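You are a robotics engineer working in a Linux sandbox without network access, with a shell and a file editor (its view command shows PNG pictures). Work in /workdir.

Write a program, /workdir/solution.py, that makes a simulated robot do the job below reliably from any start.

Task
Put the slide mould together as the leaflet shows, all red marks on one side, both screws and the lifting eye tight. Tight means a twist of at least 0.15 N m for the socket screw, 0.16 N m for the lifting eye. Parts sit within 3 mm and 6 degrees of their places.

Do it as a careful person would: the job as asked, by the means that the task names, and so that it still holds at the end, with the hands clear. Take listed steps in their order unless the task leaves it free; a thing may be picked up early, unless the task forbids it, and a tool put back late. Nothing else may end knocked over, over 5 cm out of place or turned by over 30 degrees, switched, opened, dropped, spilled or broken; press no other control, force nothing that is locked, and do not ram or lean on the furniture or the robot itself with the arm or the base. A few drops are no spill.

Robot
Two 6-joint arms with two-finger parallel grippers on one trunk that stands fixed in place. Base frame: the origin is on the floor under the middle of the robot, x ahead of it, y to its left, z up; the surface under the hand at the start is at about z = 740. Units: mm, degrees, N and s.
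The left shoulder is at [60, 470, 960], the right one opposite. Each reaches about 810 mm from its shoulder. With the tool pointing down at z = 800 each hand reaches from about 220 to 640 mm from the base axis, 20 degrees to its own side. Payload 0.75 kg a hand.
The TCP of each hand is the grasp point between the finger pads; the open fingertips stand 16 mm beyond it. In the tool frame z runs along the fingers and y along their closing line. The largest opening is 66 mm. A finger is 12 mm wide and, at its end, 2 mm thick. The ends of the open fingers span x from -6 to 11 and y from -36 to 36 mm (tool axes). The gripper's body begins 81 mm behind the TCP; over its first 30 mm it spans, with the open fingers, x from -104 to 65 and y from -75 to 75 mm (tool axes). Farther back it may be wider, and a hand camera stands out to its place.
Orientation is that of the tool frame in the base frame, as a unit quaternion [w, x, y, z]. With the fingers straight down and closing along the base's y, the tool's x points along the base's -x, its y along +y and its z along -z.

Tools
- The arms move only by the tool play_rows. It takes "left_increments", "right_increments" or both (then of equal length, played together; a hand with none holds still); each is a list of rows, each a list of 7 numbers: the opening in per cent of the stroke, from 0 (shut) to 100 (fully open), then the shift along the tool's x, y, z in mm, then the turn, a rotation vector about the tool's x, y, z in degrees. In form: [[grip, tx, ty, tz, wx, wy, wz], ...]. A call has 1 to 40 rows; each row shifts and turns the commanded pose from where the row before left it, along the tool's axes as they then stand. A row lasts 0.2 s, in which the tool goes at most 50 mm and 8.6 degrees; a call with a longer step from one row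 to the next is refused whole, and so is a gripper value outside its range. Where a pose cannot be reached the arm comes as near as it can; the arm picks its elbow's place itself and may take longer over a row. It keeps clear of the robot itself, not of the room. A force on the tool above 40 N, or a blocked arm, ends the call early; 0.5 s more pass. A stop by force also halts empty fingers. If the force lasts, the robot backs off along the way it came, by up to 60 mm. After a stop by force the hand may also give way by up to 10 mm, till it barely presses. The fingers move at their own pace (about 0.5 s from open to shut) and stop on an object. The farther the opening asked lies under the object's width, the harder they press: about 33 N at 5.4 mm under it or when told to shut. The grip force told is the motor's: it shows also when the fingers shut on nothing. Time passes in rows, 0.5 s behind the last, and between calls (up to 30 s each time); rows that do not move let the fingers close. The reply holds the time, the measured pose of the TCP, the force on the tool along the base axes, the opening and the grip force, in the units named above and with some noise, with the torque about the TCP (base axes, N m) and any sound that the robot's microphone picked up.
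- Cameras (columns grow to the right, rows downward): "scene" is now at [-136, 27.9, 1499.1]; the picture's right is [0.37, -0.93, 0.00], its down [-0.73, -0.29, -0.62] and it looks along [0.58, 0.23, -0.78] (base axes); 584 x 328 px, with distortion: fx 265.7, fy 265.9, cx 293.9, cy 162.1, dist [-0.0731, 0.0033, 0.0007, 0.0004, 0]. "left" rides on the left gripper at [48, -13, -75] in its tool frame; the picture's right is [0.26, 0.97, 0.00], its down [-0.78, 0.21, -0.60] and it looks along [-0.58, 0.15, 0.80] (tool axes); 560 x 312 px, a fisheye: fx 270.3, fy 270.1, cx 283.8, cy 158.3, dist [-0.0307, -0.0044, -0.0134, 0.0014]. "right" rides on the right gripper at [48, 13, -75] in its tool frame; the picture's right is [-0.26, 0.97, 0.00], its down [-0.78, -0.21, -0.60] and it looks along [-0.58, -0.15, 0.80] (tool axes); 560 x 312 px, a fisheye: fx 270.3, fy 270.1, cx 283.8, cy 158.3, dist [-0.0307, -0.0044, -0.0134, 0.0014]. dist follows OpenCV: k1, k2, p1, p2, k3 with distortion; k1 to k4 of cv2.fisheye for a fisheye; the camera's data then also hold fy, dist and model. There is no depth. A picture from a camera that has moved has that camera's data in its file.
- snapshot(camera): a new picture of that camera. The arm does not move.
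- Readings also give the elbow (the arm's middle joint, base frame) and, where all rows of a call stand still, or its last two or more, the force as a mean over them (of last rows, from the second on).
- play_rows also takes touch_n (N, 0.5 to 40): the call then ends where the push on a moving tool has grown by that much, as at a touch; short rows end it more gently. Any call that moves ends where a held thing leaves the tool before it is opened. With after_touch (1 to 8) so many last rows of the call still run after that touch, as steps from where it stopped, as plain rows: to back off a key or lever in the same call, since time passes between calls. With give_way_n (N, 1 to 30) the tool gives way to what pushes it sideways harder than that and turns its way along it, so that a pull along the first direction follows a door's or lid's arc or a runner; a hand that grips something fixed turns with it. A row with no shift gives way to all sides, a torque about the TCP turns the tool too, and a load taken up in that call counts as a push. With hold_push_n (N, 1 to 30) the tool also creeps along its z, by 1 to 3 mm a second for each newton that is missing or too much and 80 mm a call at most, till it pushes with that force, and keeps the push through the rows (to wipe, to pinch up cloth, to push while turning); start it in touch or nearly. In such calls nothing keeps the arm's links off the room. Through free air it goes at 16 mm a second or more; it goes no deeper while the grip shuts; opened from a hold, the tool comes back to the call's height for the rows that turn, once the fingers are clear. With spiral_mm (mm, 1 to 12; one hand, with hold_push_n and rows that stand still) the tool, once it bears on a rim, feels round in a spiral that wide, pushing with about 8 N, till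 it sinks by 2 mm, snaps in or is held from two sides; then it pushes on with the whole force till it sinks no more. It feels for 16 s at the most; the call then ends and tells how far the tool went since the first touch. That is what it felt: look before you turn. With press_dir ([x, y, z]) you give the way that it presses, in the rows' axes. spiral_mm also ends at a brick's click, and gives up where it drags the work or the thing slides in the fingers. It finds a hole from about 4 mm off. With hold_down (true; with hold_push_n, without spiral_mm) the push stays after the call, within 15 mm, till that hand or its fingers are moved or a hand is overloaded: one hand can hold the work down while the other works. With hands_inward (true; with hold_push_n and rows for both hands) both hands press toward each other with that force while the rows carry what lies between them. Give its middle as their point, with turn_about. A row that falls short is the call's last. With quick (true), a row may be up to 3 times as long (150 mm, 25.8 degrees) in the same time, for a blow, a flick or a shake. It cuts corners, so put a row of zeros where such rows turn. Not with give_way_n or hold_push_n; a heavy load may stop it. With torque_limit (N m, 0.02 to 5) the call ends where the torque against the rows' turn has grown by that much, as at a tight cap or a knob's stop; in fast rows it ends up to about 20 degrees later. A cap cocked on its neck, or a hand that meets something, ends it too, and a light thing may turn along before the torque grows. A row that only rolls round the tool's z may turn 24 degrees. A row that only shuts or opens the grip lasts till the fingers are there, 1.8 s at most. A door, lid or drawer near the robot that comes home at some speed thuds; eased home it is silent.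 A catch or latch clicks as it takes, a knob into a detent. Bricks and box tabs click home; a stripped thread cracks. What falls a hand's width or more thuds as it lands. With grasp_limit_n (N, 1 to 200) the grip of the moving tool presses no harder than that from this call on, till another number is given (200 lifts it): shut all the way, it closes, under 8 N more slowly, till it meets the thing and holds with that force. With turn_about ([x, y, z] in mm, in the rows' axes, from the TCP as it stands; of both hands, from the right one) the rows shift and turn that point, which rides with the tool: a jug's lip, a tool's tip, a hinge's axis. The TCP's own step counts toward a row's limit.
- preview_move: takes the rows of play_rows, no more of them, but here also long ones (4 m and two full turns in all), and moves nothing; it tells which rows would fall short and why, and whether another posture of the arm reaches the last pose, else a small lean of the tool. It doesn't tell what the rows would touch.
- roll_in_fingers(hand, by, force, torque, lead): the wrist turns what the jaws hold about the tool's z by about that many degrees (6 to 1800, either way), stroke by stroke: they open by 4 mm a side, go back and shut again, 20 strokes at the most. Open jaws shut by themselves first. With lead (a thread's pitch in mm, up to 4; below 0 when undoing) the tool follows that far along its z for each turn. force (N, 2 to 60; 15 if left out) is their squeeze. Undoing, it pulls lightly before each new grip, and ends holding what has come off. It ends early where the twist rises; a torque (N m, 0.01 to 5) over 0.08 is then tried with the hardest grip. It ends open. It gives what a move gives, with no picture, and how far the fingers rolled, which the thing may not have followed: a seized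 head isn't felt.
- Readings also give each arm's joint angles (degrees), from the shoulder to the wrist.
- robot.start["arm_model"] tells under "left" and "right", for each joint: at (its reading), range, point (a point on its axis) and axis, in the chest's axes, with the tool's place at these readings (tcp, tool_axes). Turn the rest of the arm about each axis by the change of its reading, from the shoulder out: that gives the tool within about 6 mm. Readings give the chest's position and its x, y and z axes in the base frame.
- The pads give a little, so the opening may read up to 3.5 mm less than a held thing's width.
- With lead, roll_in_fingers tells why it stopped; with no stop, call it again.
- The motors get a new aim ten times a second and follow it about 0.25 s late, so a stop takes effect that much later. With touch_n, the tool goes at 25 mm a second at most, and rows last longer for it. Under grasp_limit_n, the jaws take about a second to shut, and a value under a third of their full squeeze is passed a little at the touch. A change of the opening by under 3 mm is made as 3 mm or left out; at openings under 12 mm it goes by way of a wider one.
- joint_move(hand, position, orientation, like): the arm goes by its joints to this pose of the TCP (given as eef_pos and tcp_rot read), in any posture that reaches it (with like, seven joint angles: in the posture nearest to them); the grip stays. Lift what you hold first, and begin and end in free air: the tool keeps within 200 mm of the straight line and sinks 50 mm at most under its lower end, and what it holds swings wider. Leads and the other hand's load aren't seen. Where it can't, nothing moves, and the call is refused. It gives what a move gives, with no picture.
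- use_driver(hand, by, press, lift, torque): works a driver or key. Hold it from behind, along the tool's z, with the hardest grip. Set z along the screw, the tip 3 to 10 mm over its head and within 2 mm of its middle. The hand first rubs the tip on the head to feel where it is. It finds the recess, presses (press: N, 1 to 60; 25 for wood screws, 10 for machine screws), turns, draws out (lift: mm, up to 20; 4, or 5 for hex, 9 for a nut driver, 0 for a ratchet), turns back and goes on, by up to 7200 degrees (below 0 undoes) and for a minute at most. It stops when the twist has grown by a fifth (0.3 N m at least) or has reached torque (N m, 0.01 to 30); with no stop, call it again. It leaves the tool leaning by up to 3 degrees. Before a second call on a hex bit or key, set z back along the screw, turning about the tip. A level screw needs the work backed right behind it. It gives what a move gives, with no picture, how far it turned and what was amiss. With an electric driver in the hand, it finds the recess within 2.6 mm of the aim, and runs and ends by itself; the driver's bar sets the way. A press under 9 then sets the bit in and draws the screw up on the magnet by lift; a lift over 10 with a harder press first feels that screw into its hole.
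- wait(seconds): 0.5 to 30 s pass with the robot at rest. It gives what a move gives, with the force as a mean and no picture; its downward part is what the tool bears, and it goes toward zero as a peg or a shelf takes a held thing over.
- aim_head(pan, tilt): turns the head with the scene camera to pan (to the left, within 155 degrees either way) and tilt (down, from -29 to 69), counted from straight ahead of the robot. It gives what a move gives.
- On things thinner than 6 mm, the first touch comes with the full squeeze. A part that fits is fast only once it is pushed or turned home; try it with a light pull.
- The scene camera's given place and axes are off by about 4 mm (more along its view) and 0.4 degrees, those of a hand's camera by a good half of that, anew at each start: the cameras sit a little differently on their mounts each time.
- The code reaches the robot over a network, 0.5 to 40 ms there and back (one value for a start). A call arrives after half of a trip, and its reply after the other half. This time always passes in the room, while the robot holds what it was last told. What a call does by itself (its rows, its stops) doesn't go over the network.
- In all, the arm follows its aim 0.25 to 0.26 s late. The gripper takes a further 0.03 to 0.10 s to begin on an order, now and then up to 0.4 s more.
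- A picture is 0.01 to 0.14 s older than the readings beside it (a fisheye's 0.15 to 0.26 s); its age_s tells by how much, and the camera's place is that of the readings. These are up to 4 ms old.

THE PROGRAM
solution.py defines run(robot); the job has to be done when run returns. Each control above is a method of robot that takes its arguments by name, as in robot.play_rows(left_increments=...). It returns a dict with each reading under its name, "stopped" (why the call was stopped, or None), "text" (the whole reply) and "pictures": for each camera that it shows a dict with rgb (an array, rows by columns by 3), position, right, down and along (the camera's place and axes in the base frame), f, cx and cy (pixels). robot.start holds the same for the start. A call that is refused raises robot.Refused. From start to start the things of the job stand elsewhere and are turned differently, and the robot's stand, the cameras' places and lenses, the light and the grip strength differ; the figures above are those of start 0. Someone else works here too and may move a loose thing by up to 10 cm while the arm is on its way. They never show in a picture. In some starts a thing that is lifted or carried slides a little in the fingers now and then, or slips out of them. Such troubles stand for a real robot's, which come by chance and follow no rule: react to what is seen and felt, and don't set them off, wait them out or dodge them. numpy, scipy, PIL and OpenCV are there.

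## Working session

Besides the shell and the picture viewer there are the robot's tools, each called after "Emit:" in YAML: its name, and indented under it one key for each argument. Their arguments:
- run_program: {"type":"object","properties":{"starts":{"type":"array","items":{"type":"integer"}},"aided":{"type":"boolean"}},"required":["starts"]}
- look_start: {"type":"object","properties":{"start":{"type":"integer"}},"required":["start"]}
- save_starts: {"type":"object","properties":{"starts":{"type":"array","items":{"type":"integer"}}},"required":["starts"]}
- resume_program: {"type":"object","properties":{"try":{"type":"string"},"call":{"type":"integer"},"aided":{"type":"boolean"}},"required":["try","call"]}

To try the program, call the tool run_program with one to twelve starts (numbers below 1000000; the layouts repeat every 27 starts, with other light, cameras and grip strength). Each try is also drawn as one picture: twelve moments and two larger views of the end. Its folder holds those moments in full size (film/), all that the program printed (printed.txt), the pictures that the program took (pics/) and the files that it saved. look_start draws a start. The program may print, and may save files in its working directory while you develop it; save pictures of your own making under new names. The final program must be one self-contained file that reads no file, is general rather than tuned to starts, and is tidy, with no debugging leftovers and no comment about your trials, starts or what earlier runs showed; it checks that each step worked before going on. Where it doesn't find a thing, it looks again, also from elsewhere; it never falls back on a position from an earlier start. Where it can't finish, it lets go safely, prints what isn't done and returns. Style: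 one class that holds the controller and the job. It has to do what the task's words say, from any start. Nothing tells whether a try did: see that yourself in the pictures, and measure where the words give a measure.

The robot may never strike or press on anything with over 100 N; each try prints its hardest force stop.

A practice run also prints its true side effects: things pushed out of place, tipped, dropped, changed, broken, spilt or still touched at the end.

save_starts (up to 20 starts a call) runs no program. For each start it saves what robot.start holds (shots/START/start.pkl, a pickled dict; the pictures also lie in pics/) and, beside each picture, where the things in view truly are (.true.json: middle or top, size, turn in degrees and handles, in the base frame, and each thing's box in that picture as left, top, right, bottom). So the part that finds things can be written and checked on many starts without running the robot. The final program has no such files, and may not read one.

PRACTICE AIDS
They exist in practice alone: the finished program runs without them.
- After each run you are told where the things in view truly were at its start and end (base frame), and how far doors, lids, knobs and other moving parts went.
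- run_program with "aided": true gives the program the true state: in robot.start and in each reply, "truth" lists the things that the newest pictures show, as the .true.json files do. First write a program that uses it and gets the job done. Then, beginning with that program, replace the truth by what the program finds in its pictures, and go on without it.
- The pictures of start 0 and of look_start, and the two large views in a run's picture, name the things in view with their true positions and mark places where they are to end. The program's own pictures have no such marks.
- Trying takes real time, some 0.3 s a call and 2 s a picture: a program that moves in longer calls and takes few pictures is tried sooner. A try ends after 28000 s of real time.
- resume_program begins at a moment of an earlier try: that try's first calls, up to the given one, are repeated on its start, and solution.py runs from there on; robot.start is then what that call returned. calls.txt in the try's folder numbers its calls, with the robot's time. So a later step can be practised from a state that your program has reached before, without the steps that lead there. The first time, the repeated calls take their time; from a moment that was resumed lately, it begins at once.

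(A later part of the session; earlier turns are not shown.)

```bash
cd /workdir; cat src/a_geom.py src/b_shapes.py
```

```text
from types import SimpleNamespace as Record

import cv2
import numpy as np
from scipy.interpolate import CubicSpline
from scipy.optimize import least_squares
from scipy.spatial import ConvexHull, cKDTree
from scipy.spatial.transform import Rotation

# ---------------------------------------------------------------- frames

X, Y, Z = np.eye(3)


def turn(vector):
    """Rotation matrix of a rotation vector in degrees."""
    return cv2.Rodrigues(np.radians(np.asarray(vector, float)))[0]


def turn_of(matrix):
    """Rotation vector, in degrees, of a rotation matrix or a frame."""
    return Rotation.from_matrix(matrix[:3, :3]).as_rotvec(degrees=True)


def frame(place=(0, 0, 0), axes=None):
    out = np.eye(4)
    out[:3, 3] = place
    if axes is not None:
        out[:3, :3] = axes
    return out


def flat(x, y, z, yaw=0.0):
    """An upright frame."""
    return frame((x, y, z), turn(Z * yaw))


def inverse(pose):
    return frame(-pose[:3, :3].T @ pose[:3, 3], pose[:3, :3].T)


def carry(pose, points):
    return np.asarray(points, float) @ pose[:3, :3].T + pose[:3, 3]


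def moved(pose, step):
    """The frame after a shift (mm) and a turn (degrees) along its own axes."""
    return pose @ frame(step[:3], turn(step[3:]))


def pose_of(position, quaternion):
    return frame(position, Rotation.from_quat([*quaternion[1:], quaternion[0]]).as_matrix())


def step_between(start, end):
    gap = inverse(start) @ end
    return np.r_[gap[:3, 3], turn_of(gap)]


def between(start, end, share):
    axes = start[:3, :3] @ turn(step_between(start, end)[3:] * share)
    return frame(start[:3, 3] + (end[:3, 3] - start[:3, 3]) * share, axes)


def shifted(pose, shift):
    return frame(pose[:3, 3] + shift, pose[:3, :3])


def raised(pose, height):
    return shifted(pose, Z * height)


def raised_all(poses, height):
    return frame(height * Z) @ poses


def heading(vector):
    return float(np.degrees(np.arctan2(vector[1], vector[0])))


def yaw_of(pose):
    return heading(pose[:2, 0])


def ramp(value, low, high):
    return np.clip((value - low) / (high - low), 0, 1)


def unit(vector):
    return vector / (np.linalg.norm(vector, axis=-1, keepdims=True) + 1e-12)


def angle_between(a, b):
    return float(np.degrees(np.arccos(np.clip(unit(a) @ unit(b), -1, 1))))


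# ---------------------------------------------------------------- shapes

def circle(x, y, radius, count=20):
    angles = np.arange(count) * 2 * np.pi / count
    return np.c_[x + radius * np.cos(angles), y + radius * np.sin(angles)]


def box(x0, x1, y0, y1):
    return np.array([(x0, y0), (x1, y0), (x1, y1), (x0, y1)], float)


def lifted(outline, z):
    return np.c_[outline, np.full(len(outline), float(z))]


def solid_of(points):
    """The convex hull of points: its bounding planes (outward normal, offset), and points along its edges."""
    hull = ConvexHull(points)
    pairs = {tuple(sorted(pair)) for face in hull.simplices for pair in (face[:2], face[1:], face[::2])}
    rim = [np.linspace(points[a], points[b], int(np.linalg.norm(points[a] - points[b]) / 20) + 2) for a, b in pairs]
    return Record(planes=np.unique(hull.equations.round(4), axis=0), points=np.unique(np.vstack(rim), axis=0))


def blocked(eye, points, planes, margin):
    """Which sight lines from eye to the points pass through a convex solid grown by margin."""
    start = planes[:, :3] @ eye + planes[:, 3] - margin
    slope = (points - eye) @ planes[:, :3].T
    slope[np.abs(slope) < 1e-9] = 1e-9
    crossing = -start / slope
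    enter = np.where(slope < 0, crossing, 0).max(1)
    leave = np.where(slope > 0, crossing, 1).min(1)
    return enter < leave


def new_shape(outline=None):
    """The edges by which a thing shows in a picture, and the convex solids by which it hides others.

    An edge is a point, a tangent, the normals of both faces and a shade. A rod is an upright round
    surface: x, y, and radius and height at both ends. outline gives further edges for a place of the eye."""
    return Record(edges=np.zeros((0, 13)), rods=[], solids=[], outline=outline)


def add_line(shape, outline, z, kind='top', gap=5.0, shade=0):
    """Adds a closed counter-clockwise outline. shade: +1 if darker inside, -1 if lighter."""
    for a, b in zip(outline, np.roll(outline, -1, 0)):
        length = np.linalg.norm(b - a)
        count = max(1, int(round(length / gap)))
        along = np.r_[(b - a) / length, 0]
        side = np.cross(along, Z)
        faces = {'top': (Z, side), 'mark': (Z, Z), 'foot': (side, side), 'under': (-Z, side)}[kind]
        points = lifted(a + (b - a) * ((np.arange(count) + 0.5) / count)[:, None], z)
        rest = np.tile(np.r_[along, faces[0], faces[1], shade], (count, 1))
        shape.edges = np.vstack([shape.edges, np.c_[points, rest]])


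def add_ring(shape, x, y, z, radius, kind='mark', shade=0):
    count = int(np.clip(3 * radius, 12, 30))
    add_line(shape, circle(x, y, radius / np.cos(np.pi / count), count), z, kind, 99, shade)


def add_solid(shape, outline, z0, z1):
    shape.solids.append(solid_of(np.vstack([lifted(outline, z0), lifted(outline, z1)])))


def add_block(shape, outline, z0, z1, gap=5.0, solid=True):
    add_line(shape, outline, z1, 'top', gap)
    add_line(shape, outline, z0, 'foot', 2 * gap)
    if solid:
        add_solid(shape, outline, z0, z1)


def add_rod(shape, x, y, radius, z0, z1, top_radius=None, top=True, foot='foot'):
    top_radius = top_radius or radius
    shape.rods.append((x, y, radius, z0, top_radius, z1))
    shape.solids.append(solid_of(np.vstack([lifted(circle(x, y, radius, 12), z0),
                                             lifted(circle(x, y, top_radius, 12), z1)])))
    if top:
        add_ring(shape, x, y, z1, top_radius, 'top')
    if foot:
        add_ring(shape, x, y, z0, radius, foot)


def facing(shape, eye):
    """Points, tangents and shades of the edges that face an eye given in the shape's frame."""
    edges = shape.edges
    sight = unit(eye - edges[:, :3])
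    front = np.maximum((sight * edges[:, 6:9]).sum(1), (sight * edges[:, 9:12]).sum(1)) > 0.12
    rows = [edges[front][:, [0, 1, 2, 3, 4, 5, 12]]]
    for x, y, r0, z0, r1, z1 in shape.rods:
        reach = np.hypot(eye[0] - x, eye[1] - y)
        cosine = (r0 + (r1 - r0) * (eye[2] - z0) / (z1 - z0)) / max(reach, 1e-6)
        if abs(cosine) > 0.8:
            continue
        count = max(2, int((z1 - z0) / 2))
        share = ((np.arange(count) + 0.5) / count)[:, None]
        for sign in (-1, 1):
            angle = np.arctan2(eye[1] - y, eye[0] - x) + sign * np.arccos(cosine)
            a = np.array([x + r0 * np.cos(angle), y + r0 * np.sin(angle), z0])
            b = np.array([x + r1 * np.cos(angle), y + r1 * np.sin(angle), z1])
            rows.append(np.c_[a + (b - a) * share, np.tile(np.r_[unit(b - a), 0], (count, 1))])
    return np.vstack(rows + ([shape.outline(eye)] if shape.outline else []))


def finger_shape(opening):
    """Both fingers in the tool frame at a given opening; they show by their outline."""
    blade = [(8.17, 0, 15.6), (-1.85, 0, 15.85), (8.17, 1, 15.6), (-1.85, 1, 15.85),
             (19, 4.6, -42), (20, 25.5, -42), (-22.1, 5.5, -42), (-22.1, 20, -42)]
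    knuckle = [(18.47 + 8.72 * np.cos(a), y, -50.1 + 9.27 * np.sin(a))
               for a in np.arange(24) * np.pi / 12 for y in (5, 25.3)]
    root = [(-22.1, 5.5, -42), (-22.1, 20, -42), (-33.7, 8.7, -75), (-33.7, 20, -75),
            (19, 25.5, -75), (19, 6, -75), (19, 25.5, -55), (19, 6, -55)]
    pieces = [(np.array(piece) + (0.5, opening / 2, 0.25)) * (1, side, 1)
              for side in (1, -1) for piece in (blade, knuckle, root)]

    def outline(eye):
        ahead = unit(-eye)
        across = unit(np.cross(ahead, Y))
        rows = []
        for index in (0, 1, 3, 4):
            piece = pieces[index]
            image = (piece - eye) / ((piece - eye) @ ahead)[:, None]
            hull = piece[ConvexHull(np.c_[image @ across, image @ np.cross(ahead, across)]).vertices]
            for a, b in zip(hull, np.roll(hull, -1, 0)):
                count = max(1, int(np.linalg.norm(b - a) / 1.5))
                points = a + (b - a) * ((np.arange(count) + 0.5) / count)[:, None]
                keep = points[:, 0] > (17 if index in (1, 4) else -99)
                for other, solid in enumerate(shape.solids):
                    if other != index:
                        keep &= ~blocked(eye, eye + 4 * (points - eye), solid.planes, 0.7)
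                rows.append(np.c_[points, np.tile(np.r_[unit(b - a), -1], (count, 1))][keep])
        return np.vstack(rows)

    shape = new_shape(outline)
    shape.solids = [solid_of(piece) for piece in pieces]
    return shape


def eye_shape(stem=11.0, collar=4.3, centre=33.0, major=14.0, minor=3.85, wide=10.0, thin=3.7):
    """The lifting eye: stem along z from 0 up, ring in the x-z plane."""
    angles = np.radians(np.arange(-55, 236, 10))
    spine = np.c_[major * np.cos(angles), 0 * angles, centre + major * np.sin(angles)]
    along = np.c_[-np.sin(angles), 0 * angles, np.cos(angles)]

    def outline(eye):
        side = minor * unit(np.cross(along, eye - spine))
        return np.vstack([np.c_[spine + sign * side, along, np.zeros(len(side))] for sign in (-1, 1)])

    shape = new_shape(outline)
    add_rod(shape, 0, 0, thin, 0, stem, top=False, foot='under')
    add_rod(shape, 0, 0, wide, stem, stem + collar, foot='under')
    corners = 0.8 * minor * np.vstack([np.eye(3), -np.eye(3)])
    shape.solids += [solid_of(np.vstack([a + corners, b + corners])) for a, b in zip(spine[:-4:4], spine[4::4])]
    return shape


def dome_outline(eye):
    """The outline of the dome on the core."""
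    eye = (eye - DOME) / DOME_RADII
    across = unit(np.cross(eye, Z + 0.01 * Y))
    ring = circle(0, 0, np.sqrt(max(0.01, 1 - 1 / (eye @ eye))), 56) @ [across, np.cross(unit(eye), across)]
    points = (ring + eye / (eye @ eye)) * DOME_RADII + DOME
    return np.c_[points, unit(np.cross(eye, ring) * DOME_RADII), np.zeros(len(ring))][points[:, 2] > 9]


def sole(half, count=72):
    """A smooth closed outline, mirrored about x, through points from the toe to the heel."""
    half = np.array(half, float)
    points = np.vstack([half, (half * (1, -1))[-2::-1]])
    run = np.r_[0, np.cumsum(np.linalg.norm(np.diff(points, axis=0), axis=1))]
    return CubicSpline(run, points, bc_type='periodic')(np.arange(count) * run[-1] / count)


def plate_shape(height, pin_radius, screw_radius, solid=True):
    shape = new_shape()
    add_block(shape, box(-115, 115, -60, 60), 0, height, solid=solid)
    for x, y in PIN_HOLES:
        add_ring(shape, x, y, height, pin_radius, shade=1)
    for x, y in SCREW_HOLES:
        add_ring(shape, x, y, height, screw_radius, shade=1)
    add_line(shape, box(-80, -40.2, -57.8, -50.1), height, 'mark', 3)
    return shape


def make_shapes():
    """Every part has its origin in the middle of its underside, and +x toward the toe."""
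    shapes = {name: new_shape() for name in ('insert', 'core', 'rack', 'pin', 'screw', 'washer', 'size plug',
                                             'date plug', 'bush')}
    shapes['base'] = base = plate_shape(25, 5.9, 3.7)
    for x in (-20, 52):
        add_rod(base, x, 0, 2.9, 25, 31, top=False)

    shapes['cavity plate'] = cavity = plate_shape(26, 6.5, 4.2, solid=False)
    hollow = sole([(76, 0), (71.3, 15), (58, 25.9), (35, 30.6), (5, 27.9), (-25, 23.6), (-50, 23.5),
                   (-65, 20.5), (-74.2, 11), (-76, 0)])
    add_line(cavity, hollow, 26, 'mark', 99, 1)
    for outline in (box(-89, -76, -7.5, 7.5), box(76, 89, -7.5, 7.5)):
        add_line(cavity, outline, 26, 'mark', 2.5)
    x, y = np.abs(cavity.edges[:, :2].T)
    cavity.edges = cavity.edges[(x < 70) | (x > 77) | (y > 8.5)]
    for side in (-1, 1):
        add_solid(cavity, box(-115, 115, 30.6, 60) * (1, side), 0, 26)
        add_solid(cavity, np.array([(-115, 23.6), (-25, 23.6), (20, 30.6), (-115, 31)]) * (1, side), 0, 26)
        add_solid(cavity, box(76, 115, -31, 31) * (side, 1), 0, 19)
        add_solid(cavity, box(89, 115, -31, 31) * (side, 1), 0, 26)

    shapes['top plate'] = top = plate_shape(12, 6.5, 4.25)
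    add_ring(top, *BUSH_HOLE, 12, 6.25, shade=1)
    add_ring(top, *EYE_HOLE, 12, 3.8, shade=1)
    add_block(top, box(-17, 53, -28, 28), 12, 30)

    insert = shapes['insert']
    outline = sole([(75, 0), (70.1, 15), (58, 26.3), (35, 29.7), (5, 27.4), (-25, 22.7), (-50, 22.7),
                    (-65, 19.6), (-73.5, 11), (-75, 0)])
    add_line(insert, outline, 9, 'top', 99)
    add_line(insert, outline[::2], 0, 'foot', 99)
    for x, radius in ((-49, 9.2), (-20, 3.1), (18, 7.2), (52, 3.1)):
        add_ring(insert, x, 0, 9, radius, shade=1)
    add_solid(insert, outline[::3][outline[::3, 0] > -26], 0, 9)
    add_solid(insert, outline[::3][outline[::3, 0] < -15], 0, 9)

    core = shapes['core']
    core.outline = dome_outline
    outline = sole([(71.3, 0), (64.5, 12.6), (55.5, 19.1), (35, 23.4), (5, 21.4), (-25, 17.3), (-50, 16.3),
                    (-61, 14.6), (-68.1, 8.3), (-66.1, 0)])
    add_line(core, outline, 9, 'top', 99)
    add_line(core, outline[::2], 0, 'foot', 99)
    core.edges = core.edges[np.abs(core.edges[:, 1]) > 7]
    first = len(core.edges)
    add_block(core, box(-88, 88, -6.4, 6.4), 2.5, 9, 2.5)
    core.edges = core.edges[(np.arange(len(core.edges)) < first) | (np.abs(core.edges[:, 0]) > 70)]
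    add_solid(core, outline[::3][outline[::3, 0] > -26], 0, 9)
    add_solid(core, outline[::3][outline[::3, 0] < -15], 0, 9)
    ball = np.vstack([lifted(circle(0, 0, np.sqrt(1 - u * u), 10), u) for u in (-0.2, 0.3, 0.7, 0.98)])
    core.solids.append(solid_of(ball * DOME_RADII + DOME))

    rack = shapes['rack']
    add_block(rack, box(-105, 105, -80, 80), 0, 22, 6)
    add_ring(rack, 25, 0, 22, 6.25, shade=1)
    add_ring(rack, 75, 0, 22, 4.15, shade=1)
    for x in (-75, -25):
        add_block(rack, box(x - 3.5, x + 3.5, -72, -32), 22, 30, 4)

    add_rod(shapes['pin'], 0, 0, 5.95, 0, 56, top=False, foot=None)
    add_rod(shapes['pin'], 0, 0, 5.95, 56, 63, 3.5, foot=None)
    add_ring(shapes['pin'], 0, 0, 0, 5.4, 'foot')
    add_rod(shapes['screw'], 0, 0, 3.95, 0, 45, top=False)
    add_rod(shapes['screw'], 0, 0, 6.4, 45, 53)
    add_rod(shapes['washer'], 0, 0, 8, 0, 1.6, foot=None)
    shapes['washer'].rods.clear()
    add_ring(shapes['washer'], 0, 0, 1.6, 4.3)
    add_rod(shapes['size plug'], 0, 0, 8.95, 0, 10)
    add_rod(shapes['date plug'], 0, 0, 6.95, 0, 10)
    add_rod(shapes['bush'], 0, 0, 5.95, 0, 11, top=False)
    add_rod(shapes['bush'], 0, 0, 11.95, 11, 25.5)
    shapes['eye'] = eye_shape()
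    shapes['grey of the eye'] = eye_shape(10.8, 5.0, 33.0, 13.8, 3.45, 9.0, 3.3)
    return shapes


TABLE = 740.0
TRUNK_FRONT, TRUNK_TOP = 179.0, 844.0
PIN_HOLES = [(-100, -43), (-100, 43), (100, -43), (100, 43)]
SCREW_HOLES = [(0, -46), (0, 46)]
BUSH_HOLE, EYE_HOLE = (-45, 0), (85, 0)
DOME, DOME_RADII = np.array([18.2, 0, 12.3]), np.array([27.1, 20.1, 14.9])
SHAPES = make_shapes()
```

```bash
cd /workdir; cat src/c_vision.py
```

```text
# ---------------------------------------------------------------- pictures

def slopes_of(image):
    return [cv2.Sobel(image, cv2.CV_32F, 1 - axis, axis, scale=0.125) for axis in (0, 1)]


def new_view(data):
    """A picture with its camera. screens are things, in the camera's frame, that hide what lies behind them."""
    rgb = np.asarray(data['rgb']).astype(np.float32) + 8
    axes = Rotation.from_matrix(np.array([data['right'], data['down'], data['along']], float).T).as_matrix()
    logs = np.log(cv2.GaussianBlur(rgb, (0, 0), 0.6))
    warmth, redness, level = logs[..., 0] - logs[..., 2], logs[..., 0] - logs[..., 1], logs.mean(2)
    wood = (warmth > 0.35) & (warmth < 0.85) & (redness < 0.4)
    usual = [np.median(layer[wood]) if wood.mean() > 0.02 else other
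             for layer, other in ((warmth, 0.6), (redness, 0.22), (level, np.median(level)))]
    grey, red = ramp(warmth, usual[0] - 0.2, usual[0] - 0.4), ramp(redness, usual[1] + 0.1, usual[1] + 0.22)
    light = ramp(level, usual[2] - 0.3, usual[2] - 0.05)
    yellow = ramp(warmth - usual[0] - 2 * (redness - usual[1]), 0.18, 0.38)
    dark = np.maximum(grey * (1 - light), ramp(level, usual[2] - 0.22, usual[2] - 0.42) * (1 - red))
    return Record(data=data, pose=frame(data['position'], axes), fisheye=data['model'] == 'fisheye', screens=[],
                  size=level.shape, maps=None,
                  slopes=slopes_of(cv2.GaussianBlur(np.sqrt(rgb) * 12, (0, 0), 0.7)),
                  tint_slopes=slopes_of(np.dstack([warmth * 120] * 3)),
                  colours={'grey': grey, 'light': grey * light, 'dark': dark, 'red': red,
                           'yellow': yellow, 'any': np.max([grey, dark, red, yellow], 0)})


def new_body(shape, pose):
    return Record(shape=shape, pose=pose)


def project(view, points):
    """Pixels of points in the camera's frame."""
    data, k = view.data, view.data['dist']
    x, y, z = points[..., 0], points[..., 1], points[..., 2]
    if view.fisheye:
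        radius = np.hypot(x, y) + 1e-9
        angle = np.arctan2(radius, z)
        t = np.minimum(angle, 1.2) ** 2
        scale = angle * (1 + t * (k[0] + t * (k[1] + t * (k[2] + t * k[3])))) / radius
        u, v = x * scale, y * scale
    else:
        x, y = x / np.maximum(z, 1), y / np.maximum(z, 1)
        t = np.minimum(x * x + y * y, 3)
        scale = 1 + t * (k[0] + t * (k[1] + t * k[4]))
        u = x * scale + 2 * k[2] * x * y + k[3] * (t + 2 * x * x)
        v = y * scale + 2 * k[3] * x * y + k[2] * (t + 2 * y * y)
    return np.stack([u * data['f'] + data['cx'], v * data['fy'] + data['cy']], -1)


def in_picture(view, pixels, border=3):
    u, v = pixels[..., 0], pixels[..., 1]
    good = (u > border) & (u < view.size[1] - 1 - border) & (v > border) & (v < view.size[0] - 1 - border)
    if view.fisheye:
        good &= np.hypot(u - view.data['cx'], v - view.data['cy']) < 0.95 * view.data['f']
    return good


def past_trunk(view, points):
    """Tells which points in the base frame are not hidden by the trunk's front edge."""
    eye, x, z = view.pose[:3, 3], points[..., 0], points[..., 2]
    return (eye[2] < TRUNK_TOP) | (z > TRUNK_TOP) | ((x - TRUNK_FRONT) * (eye[2] - z) > (x - eye[0]) * (TRUNK_TOP - z))


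def screens_in(view):
    return [new_body(screen.shape, view.pose @ screen.pose) for screen in view.screens]


def uncovered(view, bodies):
    """A picture that is 1 where none of the bodies or screens shows, and 0 elsewhere."""
    mask = np.zeros(view.size, np.uint8)
    for body in list(bodies) + screens_in(view):
        local = inverse(view.pose) @ body.pose
        for solid in body.shape.solids:
            points = carry(local, solid.points)
            if (points[:, 2] > 0).any():
                pixels = project(view, points[points[:, 2] > 0]).round().astype(np.int32)
                cv2.fillConvexPoly(mask, cv2.convexHull(pixels), 1)
    return (1 - cv2.dilate(mask, np.ones((5, 5)))).astype(np.float32)


def sample(view, image, points):
    """An image's values at a grid of points in the base frame; 0 outside the picture."""
    pixels = project(view, carry(inverse(view.pose), points)).astype(np.float32)
    return cv2.remap(image, pixels[..., 0], pixels[..., 1], cv2.INTER_LINEAR) * in_picture(view, pixels, 1)


def grid(xs, ys, z):
    return np.stack([*np.meshgrid(xs, ys, indexing='ij'), np.full((len(xs), len(ys)), float(z))], -1)


def new_ground(area, others=(), floor=TABLE, on=None, allowed=None, blind=None):
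    """A level area (x0, x1, y0, y1) to be searched. The others and blind places count for nothing.

    allowed and blind tell, for places in the base frame, which come into question and which cannot be judged."""
    return Record(area=area, others=others, floor=floor, on=on, allowed=allowed or (lambda places: True),
                  blind=blind or (lambda places: np.False_))


def spot(view, marks, ground, yaws, pitch, count):
    """The upright frames on a ground where a pattern of colours fits best, each after its score.

    marks are groups of a colour, a weight and points."""
    area, floor = ground.area, ground.floor
    pad = int(max(np.hypot(*points[:, :2].T).max() for _, _, points in marks) / pitch) + 1
    xs, ys = (low + pitch * np.arange(-pad, int((high - low) / pitch) + 1 + pad) for low, high in (area[:2], area[2:]))
    rows, columns = len(xs) - 2 * pad, len(ys) - 2 * pad
    clear, layers, found = uncovered(view, ground.others), {}, []
    possible = ground.allowed(grid(xs[pad:-pad], ys[pad:-pad], floor))
    for yaw in yaws:
        score = np.zeros((rows, columns), np.float32)
        for colour, weight, points in marks:
            cells = np.round(carry(flat(0, 0, 0, yaw), points) / (pitch, pitch, 1.5 * pitch)).astype(int) + (pad, pad, 0)
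            total = np.zeros_like(score)
            for i, j, level in cells:
                if (colour, level) not in layers:
                    plane = grid(xs, ys, floor + 1.5 * pitch * level)
                    shown = past_trunk(view, plane) & ~ground.blind(plane)
                    layers[colour, level] = sample(view, view.colours[colour] * clear, plane) * shown
                total += layers[colour, level][i:i + rows, j:j + columns]
            score += total * (weight / len(cells))
        peaks = np.flatnonzero((score >= cv2.dilate(score, np.ones((7, 7)))) & possible)
        for index in peaks[np.argsort(-score.flat[peaks])[:count]]:
            found.append((float(score.flat[index]), xs[pad + index // columns], ys[pad + index % columns], yaw))
    best = []
    for score, x, y, yaw in sorted(found, reverse=True):
        pose = flat(x, y, floor, yaw)
        if len(best) < count and all(np.linalg.norm(pose[:3, 3] - other[:3, 3]) > 12
                                     or angle_between(pose[:3, 0], other[:3, 0]) > 35 for _, other in best):
            best.append((score, pose))
    return best


def visible(view, body, bodies):
    """The edges of a body that the picture shows."""
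    edges = facing(body.shape, carry(inverse(body.pose), view.pose[:3, 3]))
    edges = edges[in_picture(view, project(view, carry(inverse(view.pose) @ body.pose, edges[:, :3])))]
    points = carry(body.pose, edges[:, :3])
    good = past_trunk(view, points)
    for others, margin in ((bodies, 0), (screens_in(view), 0.9)):
        for other in others:
            back = inverse(other.pose)
            eye, there = carry(back, view.pose[:3, 3]), carry(back, points)
            there = there + 0.8 * unit(eye - there)
            for solid in other.shape.solids:
                good &= ~blocked(eye, there, solid.planes, -0.35 if other is body else margin)
    return edges[good]


def trace(view, pose, edges):
    """Camera-frame points, pixels and unit normals in the picture of a body's edges."""
    local = inverse(view.pose) @ pose
    points = carry(local, edges[:, :3])
    pixels = project(view, points)
    along = unit(project(view, points + 0.1 * edges[:, 3:6] @ local[:3, :3].T) - pixels)
    return points, pixels, np.c_[-along[:, 1], along[:, 0]]


def match(slopes, pixels, normals, shades, width):
    """Offset along each normal, and strength (0 to 1), of the best edge within about width pixels."""
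    reach = int(np.ceil(2 * width + 1.5))
    steps = np.arange(-reach, reach + 0.1, 0.5)
    line = (pixels[:, None] + steps[:, None] * normals[:, None]).astype(np.float32)
    gx, gy = (cv2.remap(s, line[..., 0], line[..., 1], cv2.INTER_CUBIC) for s in slopes)
    nx, ny = normals[:, 0, None, None], normals[:, 1, None, None]
    across, along = gx * nx + gy * ny, gy * nx - gx * ny
    power = np.sqrt((across ** 2).mean(2))
    strength = np.clip(power - 0.8 * np.sqrt((along ** 2).mean(2)) - 0.8, 0, None)
    strength = strength / (strength + 2.5) * (across.sum(2) * shades[:, None] >= 0)
    left, middle, right = power[:, :-2], power[:, 1:-1], power[:, 2:]
    peak = (middle > left) & (middle >= right)
    offsets = steps[1:-1] + 0.25 * (right - left) / np.maximum(2 * middle - left - right, 1e-6) * peak
    strength = strength[:, 1:-1] * peak
    best = (strength * np.exp(-0.5 * (offsets / width) ** 2)).argmax(1)
    rows = np.arange(len(best))
    return offsets[rows, best], strength[rows, best]


def fit(view, bodies, origin, spread, doubt, others=(), tinted=False):
    """Moves bodies, as one, till their edges agree with the picture; they may be off by about doubt (mm).

    spread (mm, degrees) bounds the move along the axes of origin, a frame that goes with them. Gives where
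    origin then is, the share of edges found (in all, and for each body) and how firmly they hold it there."""
    spread = np.array(spread, float)
    free = spread > 0
    distance = np.mean([np.linalg.norm(body.pose[:3, 3] - view.pose[:3, 3]) for body in bodies])
    first = np.clip(doubt * view.data['f'] / distance, 1.2, 16)
    widths = np.r_[np.geomspace(first, 0.8, int(4 + 2.5 * np.log(first))), 0.8]
    places = [inverse(origin) @ body.pose for body in bodies]
    total = np.zeros(6)
    for index, width in enumerate(widths):
        now = [new_body(body.shape, origin @ place) for body, place in zip(bodies, places)]
        if index % 4 == 0:
            edges = [visible(view, body, now + list(others)) for body in now]
        firmness, pull, scores = np.zeros((6, 6)), np.zeros(6), []
        for body, place, rows in zip(now, places, edges):
            if not len(rows):
                scores.append(0.0)
                continue
            points, pixels, normals = trace(view, body.pose, rows)
            offsets, strength = match(view.tint_slopes if tinted else view.slopes, pixels, normals, rows[:, 6], width)
            near = max(0.8, 0.45 * view.data['f'] / distance)
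            scores.append(float(np.mean(np.minimum(1, 2 * strength) * np.exp(-0.5 * (offsets / near) ** 2))))
            weights = strength / (1 + (offsets / (0.7 * width)) ** 2) ** 2 / (0.8 * width + 0.2) ** 2
            gain = np.stack([((project(view, points + 0.05 * axis) - pixels) * normals).sum(1) / 0.05
                             for axis in np.eye(3)], 1) @ view.pose[:3, :3].T @ origin[:3, :3]
            slope = np.c_[gain, np.radians(np.cross(carry(place, rows[:, :3]), gain))] * free
            firmness += slope.T @ (slope * weights[:, None])
            pull += slope.T @ (weights * offsets)
        prior = np.diag(1 / np.where(free, spread, 1) ** 2)
        step = np.linalg.solve(firmness + prior, pull - prior @ total) * free
        total += step
        origin = moved(origin, step)
    seen = [len(rows) for rows in edges]
    return Record(pose=origin, score=np.dot(scores, seen) / max(10, sum(seen)), scores=scores, seen=seen,
                  firmness=firmness)


def washer_over(view, hole):
    """Where a washer lies over a dark hole, going by what it hides of it, and how large a share that is."""
    steps = np.arange(-20, 20.1, 0.25)
    plane = grid(steps, steps, 1.6)
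    level = sample(view, np.asarray(view.data['rgb']).mean(2).astype(np.float32), carry(hole, plane))
    eye, radius = carry(inverse(hole), view.pose[:3, 3]), np.hypot(plane[..., 0], plane[..., 1])
    inside = np.linalg.norm((plane - eye * 1.6 / eye[2])[..., :2], axis=-1) < 4
    bright = ramp(level / (np.median(level[(radius > 5) & (radius < 10)]) + 1), 0.4, 0.65)
    ring = ((radius > 4.3) & (radius < 8)).astype(float)
    hidden = cv2.filter2D((2 * bright - 1) * inside / inside.sum(), -1, ring, borderType=cv2.BORDER_CONSTANT)
    best = np.argmax(hidden - 0.004 * radius)
    return hole @ frame(plane.reshape(-1, 3)[best] * (1, 1, 0)), hidden.flat[best]


def marks_of(shape, colour, rest):
    """Points within a resting shape, which should show its colour, and beside it, which should show the table.

    The sides of a part take on the table's colour, so only the top counts of a low one."""
    def within(cloud):
        local = carry(inverse(rest), cloud)
        return np.any([(local @ s.planes[:, :3].T + s.planes[:, 3]).max(1) < 0 for s in shape.solids], 0)

    points = carry(rest, np.vstack([solid.points for solid in shape.solids]))
    size = np.ptp(points, axis=0)
    cloud = np.random.default_rng(0).uniform(points.min(0) - (10, 10, 0), points.max(0) + (10, 10, 0), (20000, 3))
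    inside = within(cloud)
    gap = cKDTree(cloud[inside, :2]).query(cloud[:, :2])[0]
    count = int(np.clip(np.linalg.norm(size), 40, 90))
    if size.max() < 100 and size[2] < 30:
        colour = colour if colour in ('yellow', 'red') else 'grey'
        depth = cKDTree(cloud[gap > 0.7, :2]).query(cloud[:, :2])[0]
        top = cloud[inside & (depth > 2) & ~within(cloud + 2 * Z)][:count]
        return [(colour, 1.0, top), (colour, -1.0, lifted(cloud[(gap > 1.5) & (gap < 6), :2][:count], 0.75 * top[:, 2].mean()))]
    depth = cKDTree(cloud[~inside]).query(cloud)[0]
    sure = depth > min(5, 0.55 * depth.max())
    if size[0] > 100:
        sure &= ~within(cloud + 4 * Z)
    return [(colour, 1.0, cloud[sure][:count]), ('any', -1.0, cloud[(gap > 6) & (gap < 14)][:count])]
```

```bash
cd /workdir; cat src/d_arm.py; cat dev/g_debug.py dev/build.py
```

```text
# ---------------------------------------------------------------- arms

DOWN = np.diag([-1.0, 1.0, -1.0])
UPPER_ARM, FOREARM, HAND = np.array([59.5, 0, 300]), 300.0, 199.75
LINKS = (0 * Z, 0 * Z, UPPER_ARM, FOREARM * Z, 0 * Z, 0 * Z)
LOWEST = np.array([-175, -104, 2, -174, 6, -174.0])
HIGHEST = np.array([175, 75, 178, 174, 125, 174.0])
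STEEPEST = 69.6
LIFTABLE = 12.6
STROKE = 66.0
LAG = np.array([[0, 0, -0.15, 0], [0.15, 0.15, -0.4, -0.09], [0.1, 0.05, -0.3, -0.05],
                [0, 0, -0.3, 0], [0, 0, -0.32, 0], [0, 0, -0.3, 0]])


def new_arm(name, side):
    """told is the arm as its readings have it. root and zeros say where it truly stands and points.

    lag weighs the terms of lag_terms for each joint, and lag_doubt is the covariance of those weights."""
    root = frame((60, 470 * side, 960))
    return Record(name=name, sign=-side, told=Record(root=root, sign=-side, zeros=np.zeros(6)), root=root,
                  zeros=np.zeros(6), park=frame((250, 600 * side, 1050), DOWN), aim=None, command=None, opening=STROKE, mounts=[], mount=None,
                  lag=LAG.copy(), lag_doubt=np.tile(np.diag([0.3, 0.05, 0.15, 0.03]) ** 2, (6, 1, 1)),
                  part=None, route=None, grasp=None, hold=None, gripped=None, bumped=False, load=None, parked=False, view=None, opening_read=STROKE)


def spread_over(poses, points):
    """Points of a frame at each of many poses."""
    return np.asarray(points) @ np.swapaxes(poses[..., :3, :3], -1, -2) + poses[..., None, :3, 3]


def joint_axes(arm):
    return Z * arm.sign, Y, Y, Z * arm.sign, Y, Z * arm.sign


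def links(arm, joints):
    """Frames at the shoulder's two joints, the elbow, the wrist's three joints and the TCP."""
    frames = [arm.root]
    for angle, axis, link in zip(joints, joint_axes(arm), LINKS):
        frames.append(frames[-1] @ frame(link, turn(axis * angle)))
    return frames[1:] + [frames[-1] @ frame(HAND * Z)]


def pose_at(arm, joints):
    return links(arm, joints)[-1]


def reach_at(arm, height):
    """How far out from the shoulder the wrist can get, at a height over it."""
    elbow = turn(Y * (STEEPEST + arm.zeros[1])) @ UPPER_ARM
    bent = elbow[0] + np.sqrt(np.clip(FOREARM ** 2 - (height - elbow[2]) ** 2, 0, None))
    stretched = np.sqrt(np.clip((np.linalg.norm(UPPER_ARM) + FOREARM) ** 2 - height ** 2, 0, None))
    return np.where(height < 2 * elbow[2], bent, stretched)


def solve(arm, poses, slack=0):
    """Joint angles for poses of the TCP, and how many mm of reach each leaves to spare (below 0: out of reach).

    A joint may be past its range by slack (degrees); it is then held at the end of it."""
    local = inverse(arm.root) @ poses
    wrist = local[..., :3, 3] - HAND * local[..., :3, 2]
    upper, span = np.linalg.norm(UPPER_ARM), np.linalg.norm(wrist, axis=-1)
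    bend = np.arccos(np.clip((span ** 2 - upper ** 2 - FOREARM ** 2) / (2 * upper * FOREARM), -1, 1))
    kink = np.arctan2(UPPER_ARM[0], UPPER_ARM[2])
    pitch = np.arccos(wrist[..., 2] / span) - np.arctan2(FOREARM * np.sin(bend), upper + FOREARM * np.cos(bend)) + bend
    swing = np.arctan2(wrist[..., 1], wrist[..., 0])
    side = np.stack([-np.sin(swing), np.cos(swing), 0 * swing], -1)
    ahead = np.stack([np.cos(swing) * np.sin(pitch), np.sin(swing) * np.sin(pitch), np.cos(pitch)], -1)
    rest = np.stack([np.cross(side, ahead), side, ahead], -2) @ local[..., :3, :3]
    joints = np.degrees(np.stack([arm.sign * swing, pitch - bend - kink, bend + kink,
                                  arm.sign * np.arctan2(rest[..., 1, 2], rest[..., 0, 2]),
                                  np.arccos(np.clip(rest[..., 2, 2], -1, 1)),
                                  arm.sign * np.arctan2(rest[..., 2, 1], -rest[..., 2, 0])], -1))
    read = (joints - arm.zeros + 180) % 360 - 180
    allowed = ((read > LOWEST - slack) & (read < HIGHEST + slack)).all(-1) & (span > 170)
    joints = (read.clip(LOWEST, HIGHEST) if slack else read) + arm.zeros
    return joints, np.where(allowed, reach_at(arm, wrist[..., 2]) - np.hypot(wrist[..., 0], wrist[..., 1]), -1)


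def as_read(arm, poses):
    """Many true poses of the TCP, as the arm's readings would have them."""
    out = arm.told.root
    for angles, axis, link in zip((solve(arm, poses)[0] - arm.zeros).T, joint_axes(arm), LINKS):
        steps = np.tile(frame(link), (len(poses), 1, 1))
        steps[:, :3, :3] = Rotation.from_rotvec(np.outer(angles, axis), degrees=True).as_matrix()
        out = out @ steps
    return out @ frame(HAND * Z)


def within_reach(arm, pose, spare=12):
    """The pose, drawn toward the shoulder as far as that is needed to reach it."""
    wrist = carry(pose, -HAND * Z) - arm.root[:3, 3]
    return shifted(pose, -unit(wrist * (1, 1, 0)) * max(0, np.hypot(*wrist[:2]) - reach_at(arm, wrist[2]) + spare))


def lag_terms(arm, joints, way):
    """What each joint's lag behind its command grows with: gravity's torque on it, and the way it is going."""
    frames = links(arm, joints)
    masses = [(2, (frames[1] + frames[2])[:3, 3] / 2, 0.8), (3, (frames[2] + frames[3])[:3, 3] / 2, 0.7),
              (6, carry(frames[5], 70 * Z), 1.1)]
    if arm.load:
        masses.append((6, carry(frames[6], arm.load.place), arm.load.mass))
    torque = np.array([sum(-0.00981 * mass * np.cross(link[:3, :3] @ axis, place - link[:3, 3])[2]
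                           for last, place, mass in masses if index < last)
                       for index, (link, axis) in enumerate(zip(frames, joint_axes(arm)))])
    return np.c_[np.ones(6), torque, way, way * np.abs(torque)]


def strain(arm, tools, load):
    """Gravity's torque on the shoulder (N m) at each of many poses. Above LIFTABLE it can hold and sink, but not lift."""
    pitch = np.radians(solve(arm, tools)[0][..., 1])
    hand, wrist, weight = np.moveaxis(spread_over(inverse(arm.root) @ tools, [(70 - HAND) * Z, -HAND * Z, load.place]), -2, 0)
    outward = unit(wrist * (1, 1, 0))
    elbow = UPPER_ARM[0] * np.cos(pitch) + UPPER_ARM[2] * np.sin(pitch)
    return 0.00981 * (0.75 * elbow + ((0.35 * wrist + 1.1 * hand + load.mass * weight) * outward).sum(-1))


def spare_shoulder(arm, here, path):
    """Joint angles along the same way of the TCP, with the tool tilted wherever the shoulder would have to lift too much."""
    eased = [here]
    for joints in path:
        frames = links(arm, joints)
        if joints[1] < eased[-1][1] and strain(arm, frames[-1], arm.load) > LIFTABLE:
            tools = np.array([frame(frames[-1][:3, 3], turn(frames[1][:3, 1] * angle) @ frames[-1][:3, :3])
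                              for angle in np.arange(0, 20, 0.25)])
            options, spare = solve(arm, tools)
            enough = (options[:, 1] >= eased[-1][1]) | (np.r_[spare[1:], 0] < 3)
            joints = options[enough.argmax()]
        eased.append(joints)
    return np.array(eased[1:])


def learn_lag(arm, joints, run, lag):
    """Updates the weights of the joints that have just gone some way (run), from the lag that they show."""
    terms = lag_terms(arm, joints, np.sign(run))
    errors = lag - (terms * arm.lag).sum(1)
    arm.lag_doubt[:, 0, 0] += 0.08 ** 2
    for joint in np.flatnonzero(np.abs(run) > 0.8):
        doubt = arm.lag_doubt[joint]
        gain = doubt @ terms[joint] / (terms[joint] @ doubt @ terms[joint] + 0.2 ** 2)
        arm.lag[joint] += gain * np.clip(errors[joint], -1.5, 1.5)
        doubt -= np.outer(gain, terms[joint] @ doubt)


def joint_path(arm, poses):
    joints, spare = solve(arm, np.array([within_reach(arm, pose, 2) for pose in poses]), 5)
    if (spare < 0).any():
        raise RuntimeError(f'the {arm.name} arm cannot reach there')
    return joints


def straight(arm, start, end, step):
    """Poses along a straight line, about step (mm) apart."""
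    gap = step_between(start, end)
    count = int(max(np.linalg.norm(gap[:3]) / step, np.linalg.norm(gap[3:]) / 8)) + 1
    return [between(start, end, (index + 1) / count) for index in range(count)]


def aimed(arm, tool, opening):
    """The hand's latest picture as if taken from a pose of the tool, with the fingers and their load in the way."""
    view = Record(**vars(arm.view))
    view.pose = tool @ arm.mount
    view.screens = [new_body(finger_shape(opening), inverse(arm.mount))]
    if arm.part:
        view.screens.append(new_body(arm.part.shape, inverse(arm.mount) @ arm.hold))
    return view


def viewpoints(arm, point, distance, tilts, rolls, lowest=0):
    """Poses of the tool from which the hand's camera looks at a point."""
    target = carry(arm.mount, distance * unit(Z - 0.2 * Y))
    tools = []
    for roll in rolls:
        for tilt in tilts:
            axes = turn(Z * heading(point - arm.root[:3, 3])) @ turn(-Y * tilt) @ DOWN @ turn(Z * roll)
            tool = frame(point - axes @ target, axes)
            tools.append(raised(tool, max(0, lowest - tool[2, 3])))
    return tools


def new_sighting(arm, joints, view, thing, found):
    """A thing's pose as a hand's camera saw it, with the weights that its misfit gets in the thing's own frame."""
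    lever = np.cross(np.eye(3), found.pose[:3, :3] @ thing.kind.middle)
    gain = np.block([[found.pose[:3, :3], np.radians(lever.T @ found.pose[:3, :3])], [np.zeros((3, 3)), found.pose[:3, :3]]])
    doubt = np.linalg.inv(gain.T @ found.firmness @ gain + 1e-3 * np.eye(6)) + np.diag([0.4] * 3 + [0.1] * 3) ** 2
    return Record(arm=arm, joints=joints, name=thing.name, pose=inverse(view.pose) @ found.pose,
                  weight=np.linalg.cholesky(np.linalg.inv(doubt)).T)


def calibrate(arms, sightings, guesses):
    """Finds each arm's joint zeros and root from sightings of things that lie flat on the table.

    guesses says roughly where those things lie. Gives where they do lie, and each sighting's misfit."""
    names = sorted({sighting.name for sighting in sightings})
    spread = np.r_[np.tile([3] * 6 + [8, 8, 2, 0.4, 0.4], len(arms)), np.tile([10, 10, 2], len(names))]

    def apply(values):
        for arm, own in zip(arms, values[:11 * len(arms)].reshape(-1, 11)):
            arm.zeros, arm.root = own[:6], moved(arm.told.root, np.r_[own[6:], 0])
        return {name: moved(guesses[name], [x, y, 0, 0, 0, yaw])
                for name, (x, y, yaw) in zip(names, values[11 * len(arms):].reshape(-1, 3))}

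    def misfits(values):
        places = apply(values)
        seen = [pose_at(s.arm, s.joints + s.arm.zeros) @ s.arm.mount @ s.pose for s in sightings]
        return np.concatenate([s.weight @ step_between(pose, places[s.name]) for s, pose in zip(sightings, seen)]
                              + [values / spread])

    values = least_squares(misfits, np.zeros(len(spread)), x_scale=spread, max_nfev=5).x
    result = least_squares(misfits, values, x_scale=spread, loss='soft_l1', max_nfev=10)
    return apply(result.x), np.sqrt((result.fun[:-len(spread)].reshape(-1, 6) ** 2).mean(1))


import pickle,os,time,traceback
np.set_printoptions(precision=2,suppress=True,linewidth=200)
NAMES={'mould base':'base','tread insert':'insert','last core':'core','parts rack':'rack','guide pin':'pin','socket screw':'screw','sprue bush':'bush','lifting eye':'eye'}
DBG=Record(out=None,calls=[],truth={},T={},n=0,lags=[],views=[],summary=[],trouble=0)
def wrap(a): return (a+180)%360-180
def _log(s,*a):
    if DBG.out is None: DBG.out=open('out.txt','w');os.makedirs('dbg',exist_ok=True)
    print('%d'%len(DBG.calls),*[('%.2f'%x if isinstance(x,(float,np.floating)) else np.array(x) if isinstance(x,list) and x and isinstance(x[0],float) else x) for x in a],file=DBG.out,flush=True)
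    if a[0]=='TROUBLE':
        DBG.summary.append('%d:%s'%(len(DBG.calls),str(a[1])[:60]));DBG.trouble+=1
        pickle.dump(dict(things=[(t.name,t.pose,t.on and t.on.name,t.place) for t in s.things],wall=s.wall,clutter=s.clutter,offside=s.offside,arms=[(a.root,a.zeros) for a in s.arms]),open('dbg/state%d.pkl'%len(DBG.calls),'wb')) if 'no way' in str(a[1]) or 'no room' in str(a[1]) else 0
        if DBG.trouble>MAXTROUBLE: raise KeyboardInterrupt
def _record(s,tool,o,r):
    DBG.calls.append((tool,o,{k:v for k,v in r.items() if k not in('pictures','text')}))
    if r.get('truth'):
        DBG.T={}
        for t in r['truth']: DBG.T.setdefault(NAMES.get(t['name'],t['name']),[]).append(t)
        DBG.truth.update(DBG.T)
    ex=[l for l in r['text'].split('\n') if not l.startswith(('left_','right_','time_s','chest','head pan','taken','stops so far')) and 'allow a turn' not in l]
    if ex: s.log('  !',' | '.join(ex).replace('; the commanded pose is now the measured one',''))
def _truth(name,p):
    L=DBG.T.get(name,[])
    if not L: return 'T?'
    t=min(L,key=lambda t:np.linalg.norm(np.array(t['centre'])-p));return t
def _cmp(thing,pose):
    c=middle_of(thing,pose) if thing.name!='eye' else carry(pose,(0,0,26));t=_truth(thing.name,c)
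    if t=='T?': return t
    return 'dT %s yaw %d tilt %d foot %d(%d)'%((c-t['centre'])[:2].round(1),0 if thing.kind.round else wrap(yaw_of(pose)-t['yaw']),t['tilt'],t['foot_top_z'][0]-740,pose[2,3]-740)
def _draw(v,bodies,name,others=(),tinted=False):
    s=2;im=cv2.resize((255*(np.asarray(v.data['rgb'])/255.)**.8).astype(np.uint8),None,fx=s,fy=s,interpolation=cv2.INTER_CUBIC)
    for b in bodies:
        e=visible(v,b,list(bodies)+list(others))
        if not len(e): continue
        _,px,n=trace(v,b.pose,e);o,st=match(v.tint_slopes if tinted else v.slopes,px,n,e[:,6],.8)
        for p,oo,ss in zip(px,o,st): cv2.circle(im,tuple(np.round(((p+.5)*s-.5)*16).astype(int)),14,(0,255,0) if abs(oo)<1 and ss>.15 else (255,0,255),-1,cv2.LINE_AA,4)
    im=im[::-1,::-1] if v.fisheye else im
    cv2.imwrite('dbg/%04d_%s.jpg'%(len(DBG.calls),name.replace(' ','')),im[...,::-1],[cv2.IMWRITE_JPEG_QUALITY,88])
def _note_fit(s,what,v,thing,f):
    s.log(' ',what,thing.name,f.score,f.seen if len(f.seen)<3 else sum(f.seen),step_between(thing.pose,f.pose) if thing.pose is not None else '',_cmp(thing,f.pose))
    _draw(v,[new_body(thing.shape,f.pose)]+[new_body(r.shape,f.pose@r.place) for r in s.riders(thing)],what+'_'+thing.name,s.near(f.pose[:3,3],thing),thing.name=='eye' and f.pose[2,3]<770)
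def _note_guesses(s,v,thing,G):
    s.log('  guesses',thing.name,'hand' if v.fisheye else 'scene',' '.join('(%d,%d %d e%d c%d)'%(*middle_of(thing,g.pose)[:2],yaw_of(g.pose),g.score*100,g.colour*100) for g in G[:5]),_cmp(thing,G[0].pose) if G else '')
    if G: _draw(v,[new_body(thing.shape,g.pose) for g in G[:1]],'guess_'+thing.name,(),thing.name=='eye')
def _note_hold(s,v,arm,b):
    P=s.tool(arm)@b.pose;pv=frame(arm.grasp.middle);s.log('  hold',arm.part.name,b.score,b.seen,step_between(pv,b.pose@inverse(arm.hold)@pv),'tilt %.1f'%angle_between(P[:3,2],Z),_cmp(arm.part,P))
    _draw(v,[new_body(arm.part.shape,b.pose)],'hold_'+arm.part.name)
def _note_view(s,arm,v):
    DBG.views.append(dict(call=len(DBG.calls),arm=arm.name,data={k:x for k,x in v.data.items() if k!='rgb'},tool=s.tool(arm),mount=arm.mount.copy(),opening=arm.opening_read,part=arm.part and arm.part.name,hold=arm.hold,joints=s.joints(arm),
        things=[(t.name,t.pose,t.on and t.on.name,t.place) for t in s.things],T=DBG.T))
def _note_lag(s,arm,q,run,free):
    if free: DBG.lags.append((arm.name,q,run,s.joints(arm)-arm.aim,s.joints(arm)-q,arm.load and (arm.load.place,arm.load.mass)))
def _note_route(s,part,r):
    G=r.start@r.grasp.pose;H=r.end@r.grasp.pose
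    s.log('ROUTE t=%d'%s.now['time_s'],part.name,r.arm.name,'grasp',r.number,'cost %.1f'%r.cost,'lean %d->%d'%(angle_between(G[:3,2],-Z),angle_between(H[:3,2],-Z)),r.start[:3,3].round(),'->',r.end[:3,3].round(),'seat' if r.seat else 'table')
def _note_calibration(s):
    for a in s.arms: s.log('zeros',a.name,a.zeros,step_between(a.told.root,a.root))
def _note_world(s):
    for t in s.things[:8]:
        DBG.T=DBG.truth;s.log('world',t.name,None if t.pose is None else (t.pose[:2,3].round(),_cmp(t,t.pose)))
def _rel(s,part):
    c=middle_of(part) if part.name!='eye' else carry(part.pose,(0,0,26));t=_truth(part.name,c);B=DBG.truth.get('base')
    if t=='T?' or not B: return None
    B=flat(*B[0]['centre'][:2],TABLE,B[0]['yaw']);return carry(inverse(B),t['centre'])[:2]-carry(inverse(s.base.pose),c)[:2],t['foot_top_z'][0]-part.pose[2,3],t['tilt']
def _note_done(s,part,h):
    r=_rel(s,part);s.log('DONE' if part.done else 'NOTHOME',part.name,h,_cmp(part,part.pose),r and r[0])
    if part.done and r and (np.linalg.norm(r[0])>3.5 or r[2]>3 or abs(r[1])>2.5): DBG.summary.append('%d:BAD %s %s'%(len(DBG.calls),part.name,r))
    if not part.done: DBG.summary.append('%d:NOTHOME %s'%(len(DBG.calls),part.name))
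    if part.name==STOPAFTER and all(t.done for t in s.things if t.name==part.name): raise KeyboardInterrupt
def _note_stroke(s,arm,part,turned,angle,width,stop,poses,twist,error,shift,sag):
    s.log('  stroke %d +%d of %d'%(turned,angle,10*len(poses)-10),'w',width,'stop' if stop else '','lim',twist,'err',error,'shift',shift[:2],'sag',sag,'tq',s.reading(arm,'torque')[2],'w',s.reading(arm,'opening'))
    if STROKELOOK: s.call('snapshot',camera=arm.name);t=_truth(part.name,s.tool(arm)[:3,3]);s.log('     ',t if t=='T?' else (t['centre'],t['yaw'],t['tilt'],t['foot_top_z']))
for _k,_v in list(globals().items()):
    if _k in('_log','_record') or _k.startswith('_note_'): setattr(MouldJob,_k[1:],_v)
MAXTROUBLE,STOPAFTER,STROKELOOK=5,None,True
def run(robot):
    s=MouldJob(robot);t=time.process_time()
    try: s.run()
    except KeyboardInterrupt: pass
    except Exception: s.log(traceback.format_exc());print('CRASH',traceback.format_exc()[-300:])
    finally:
        print('t=%d cpu=%d done=%d'%(s.now['time_s'],time.process_time()-t,sum(t.done for t in s.things)),'; '.join(DBG.summary)[:700])
        pickle.dump(dict(calls=DBG.calls,views=DBG.views,lags=DBG.lags),open('log.pkl','wb'))
import sys,glob,ast,re
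src='\n\n'.join(open(f).read().strip('\n')+'\n' for f in sorted(glob.glob('/workdir/src/[a-f]_*.py')))
if sys.argv[1:2]==['final']:
    src=''.join(l for l in src.splitlines(True) if not l.rstrip().endswith('#D'))
else:
    src+='\n'+open('/workdir/dev/g_debug.py').read()+'\n'+'\n'.join(sys.argv[1:])+'\n'
ast.parse(src);open('/workdir/solution.py','w').write(src);print(src.count('\n'),'lines')
```

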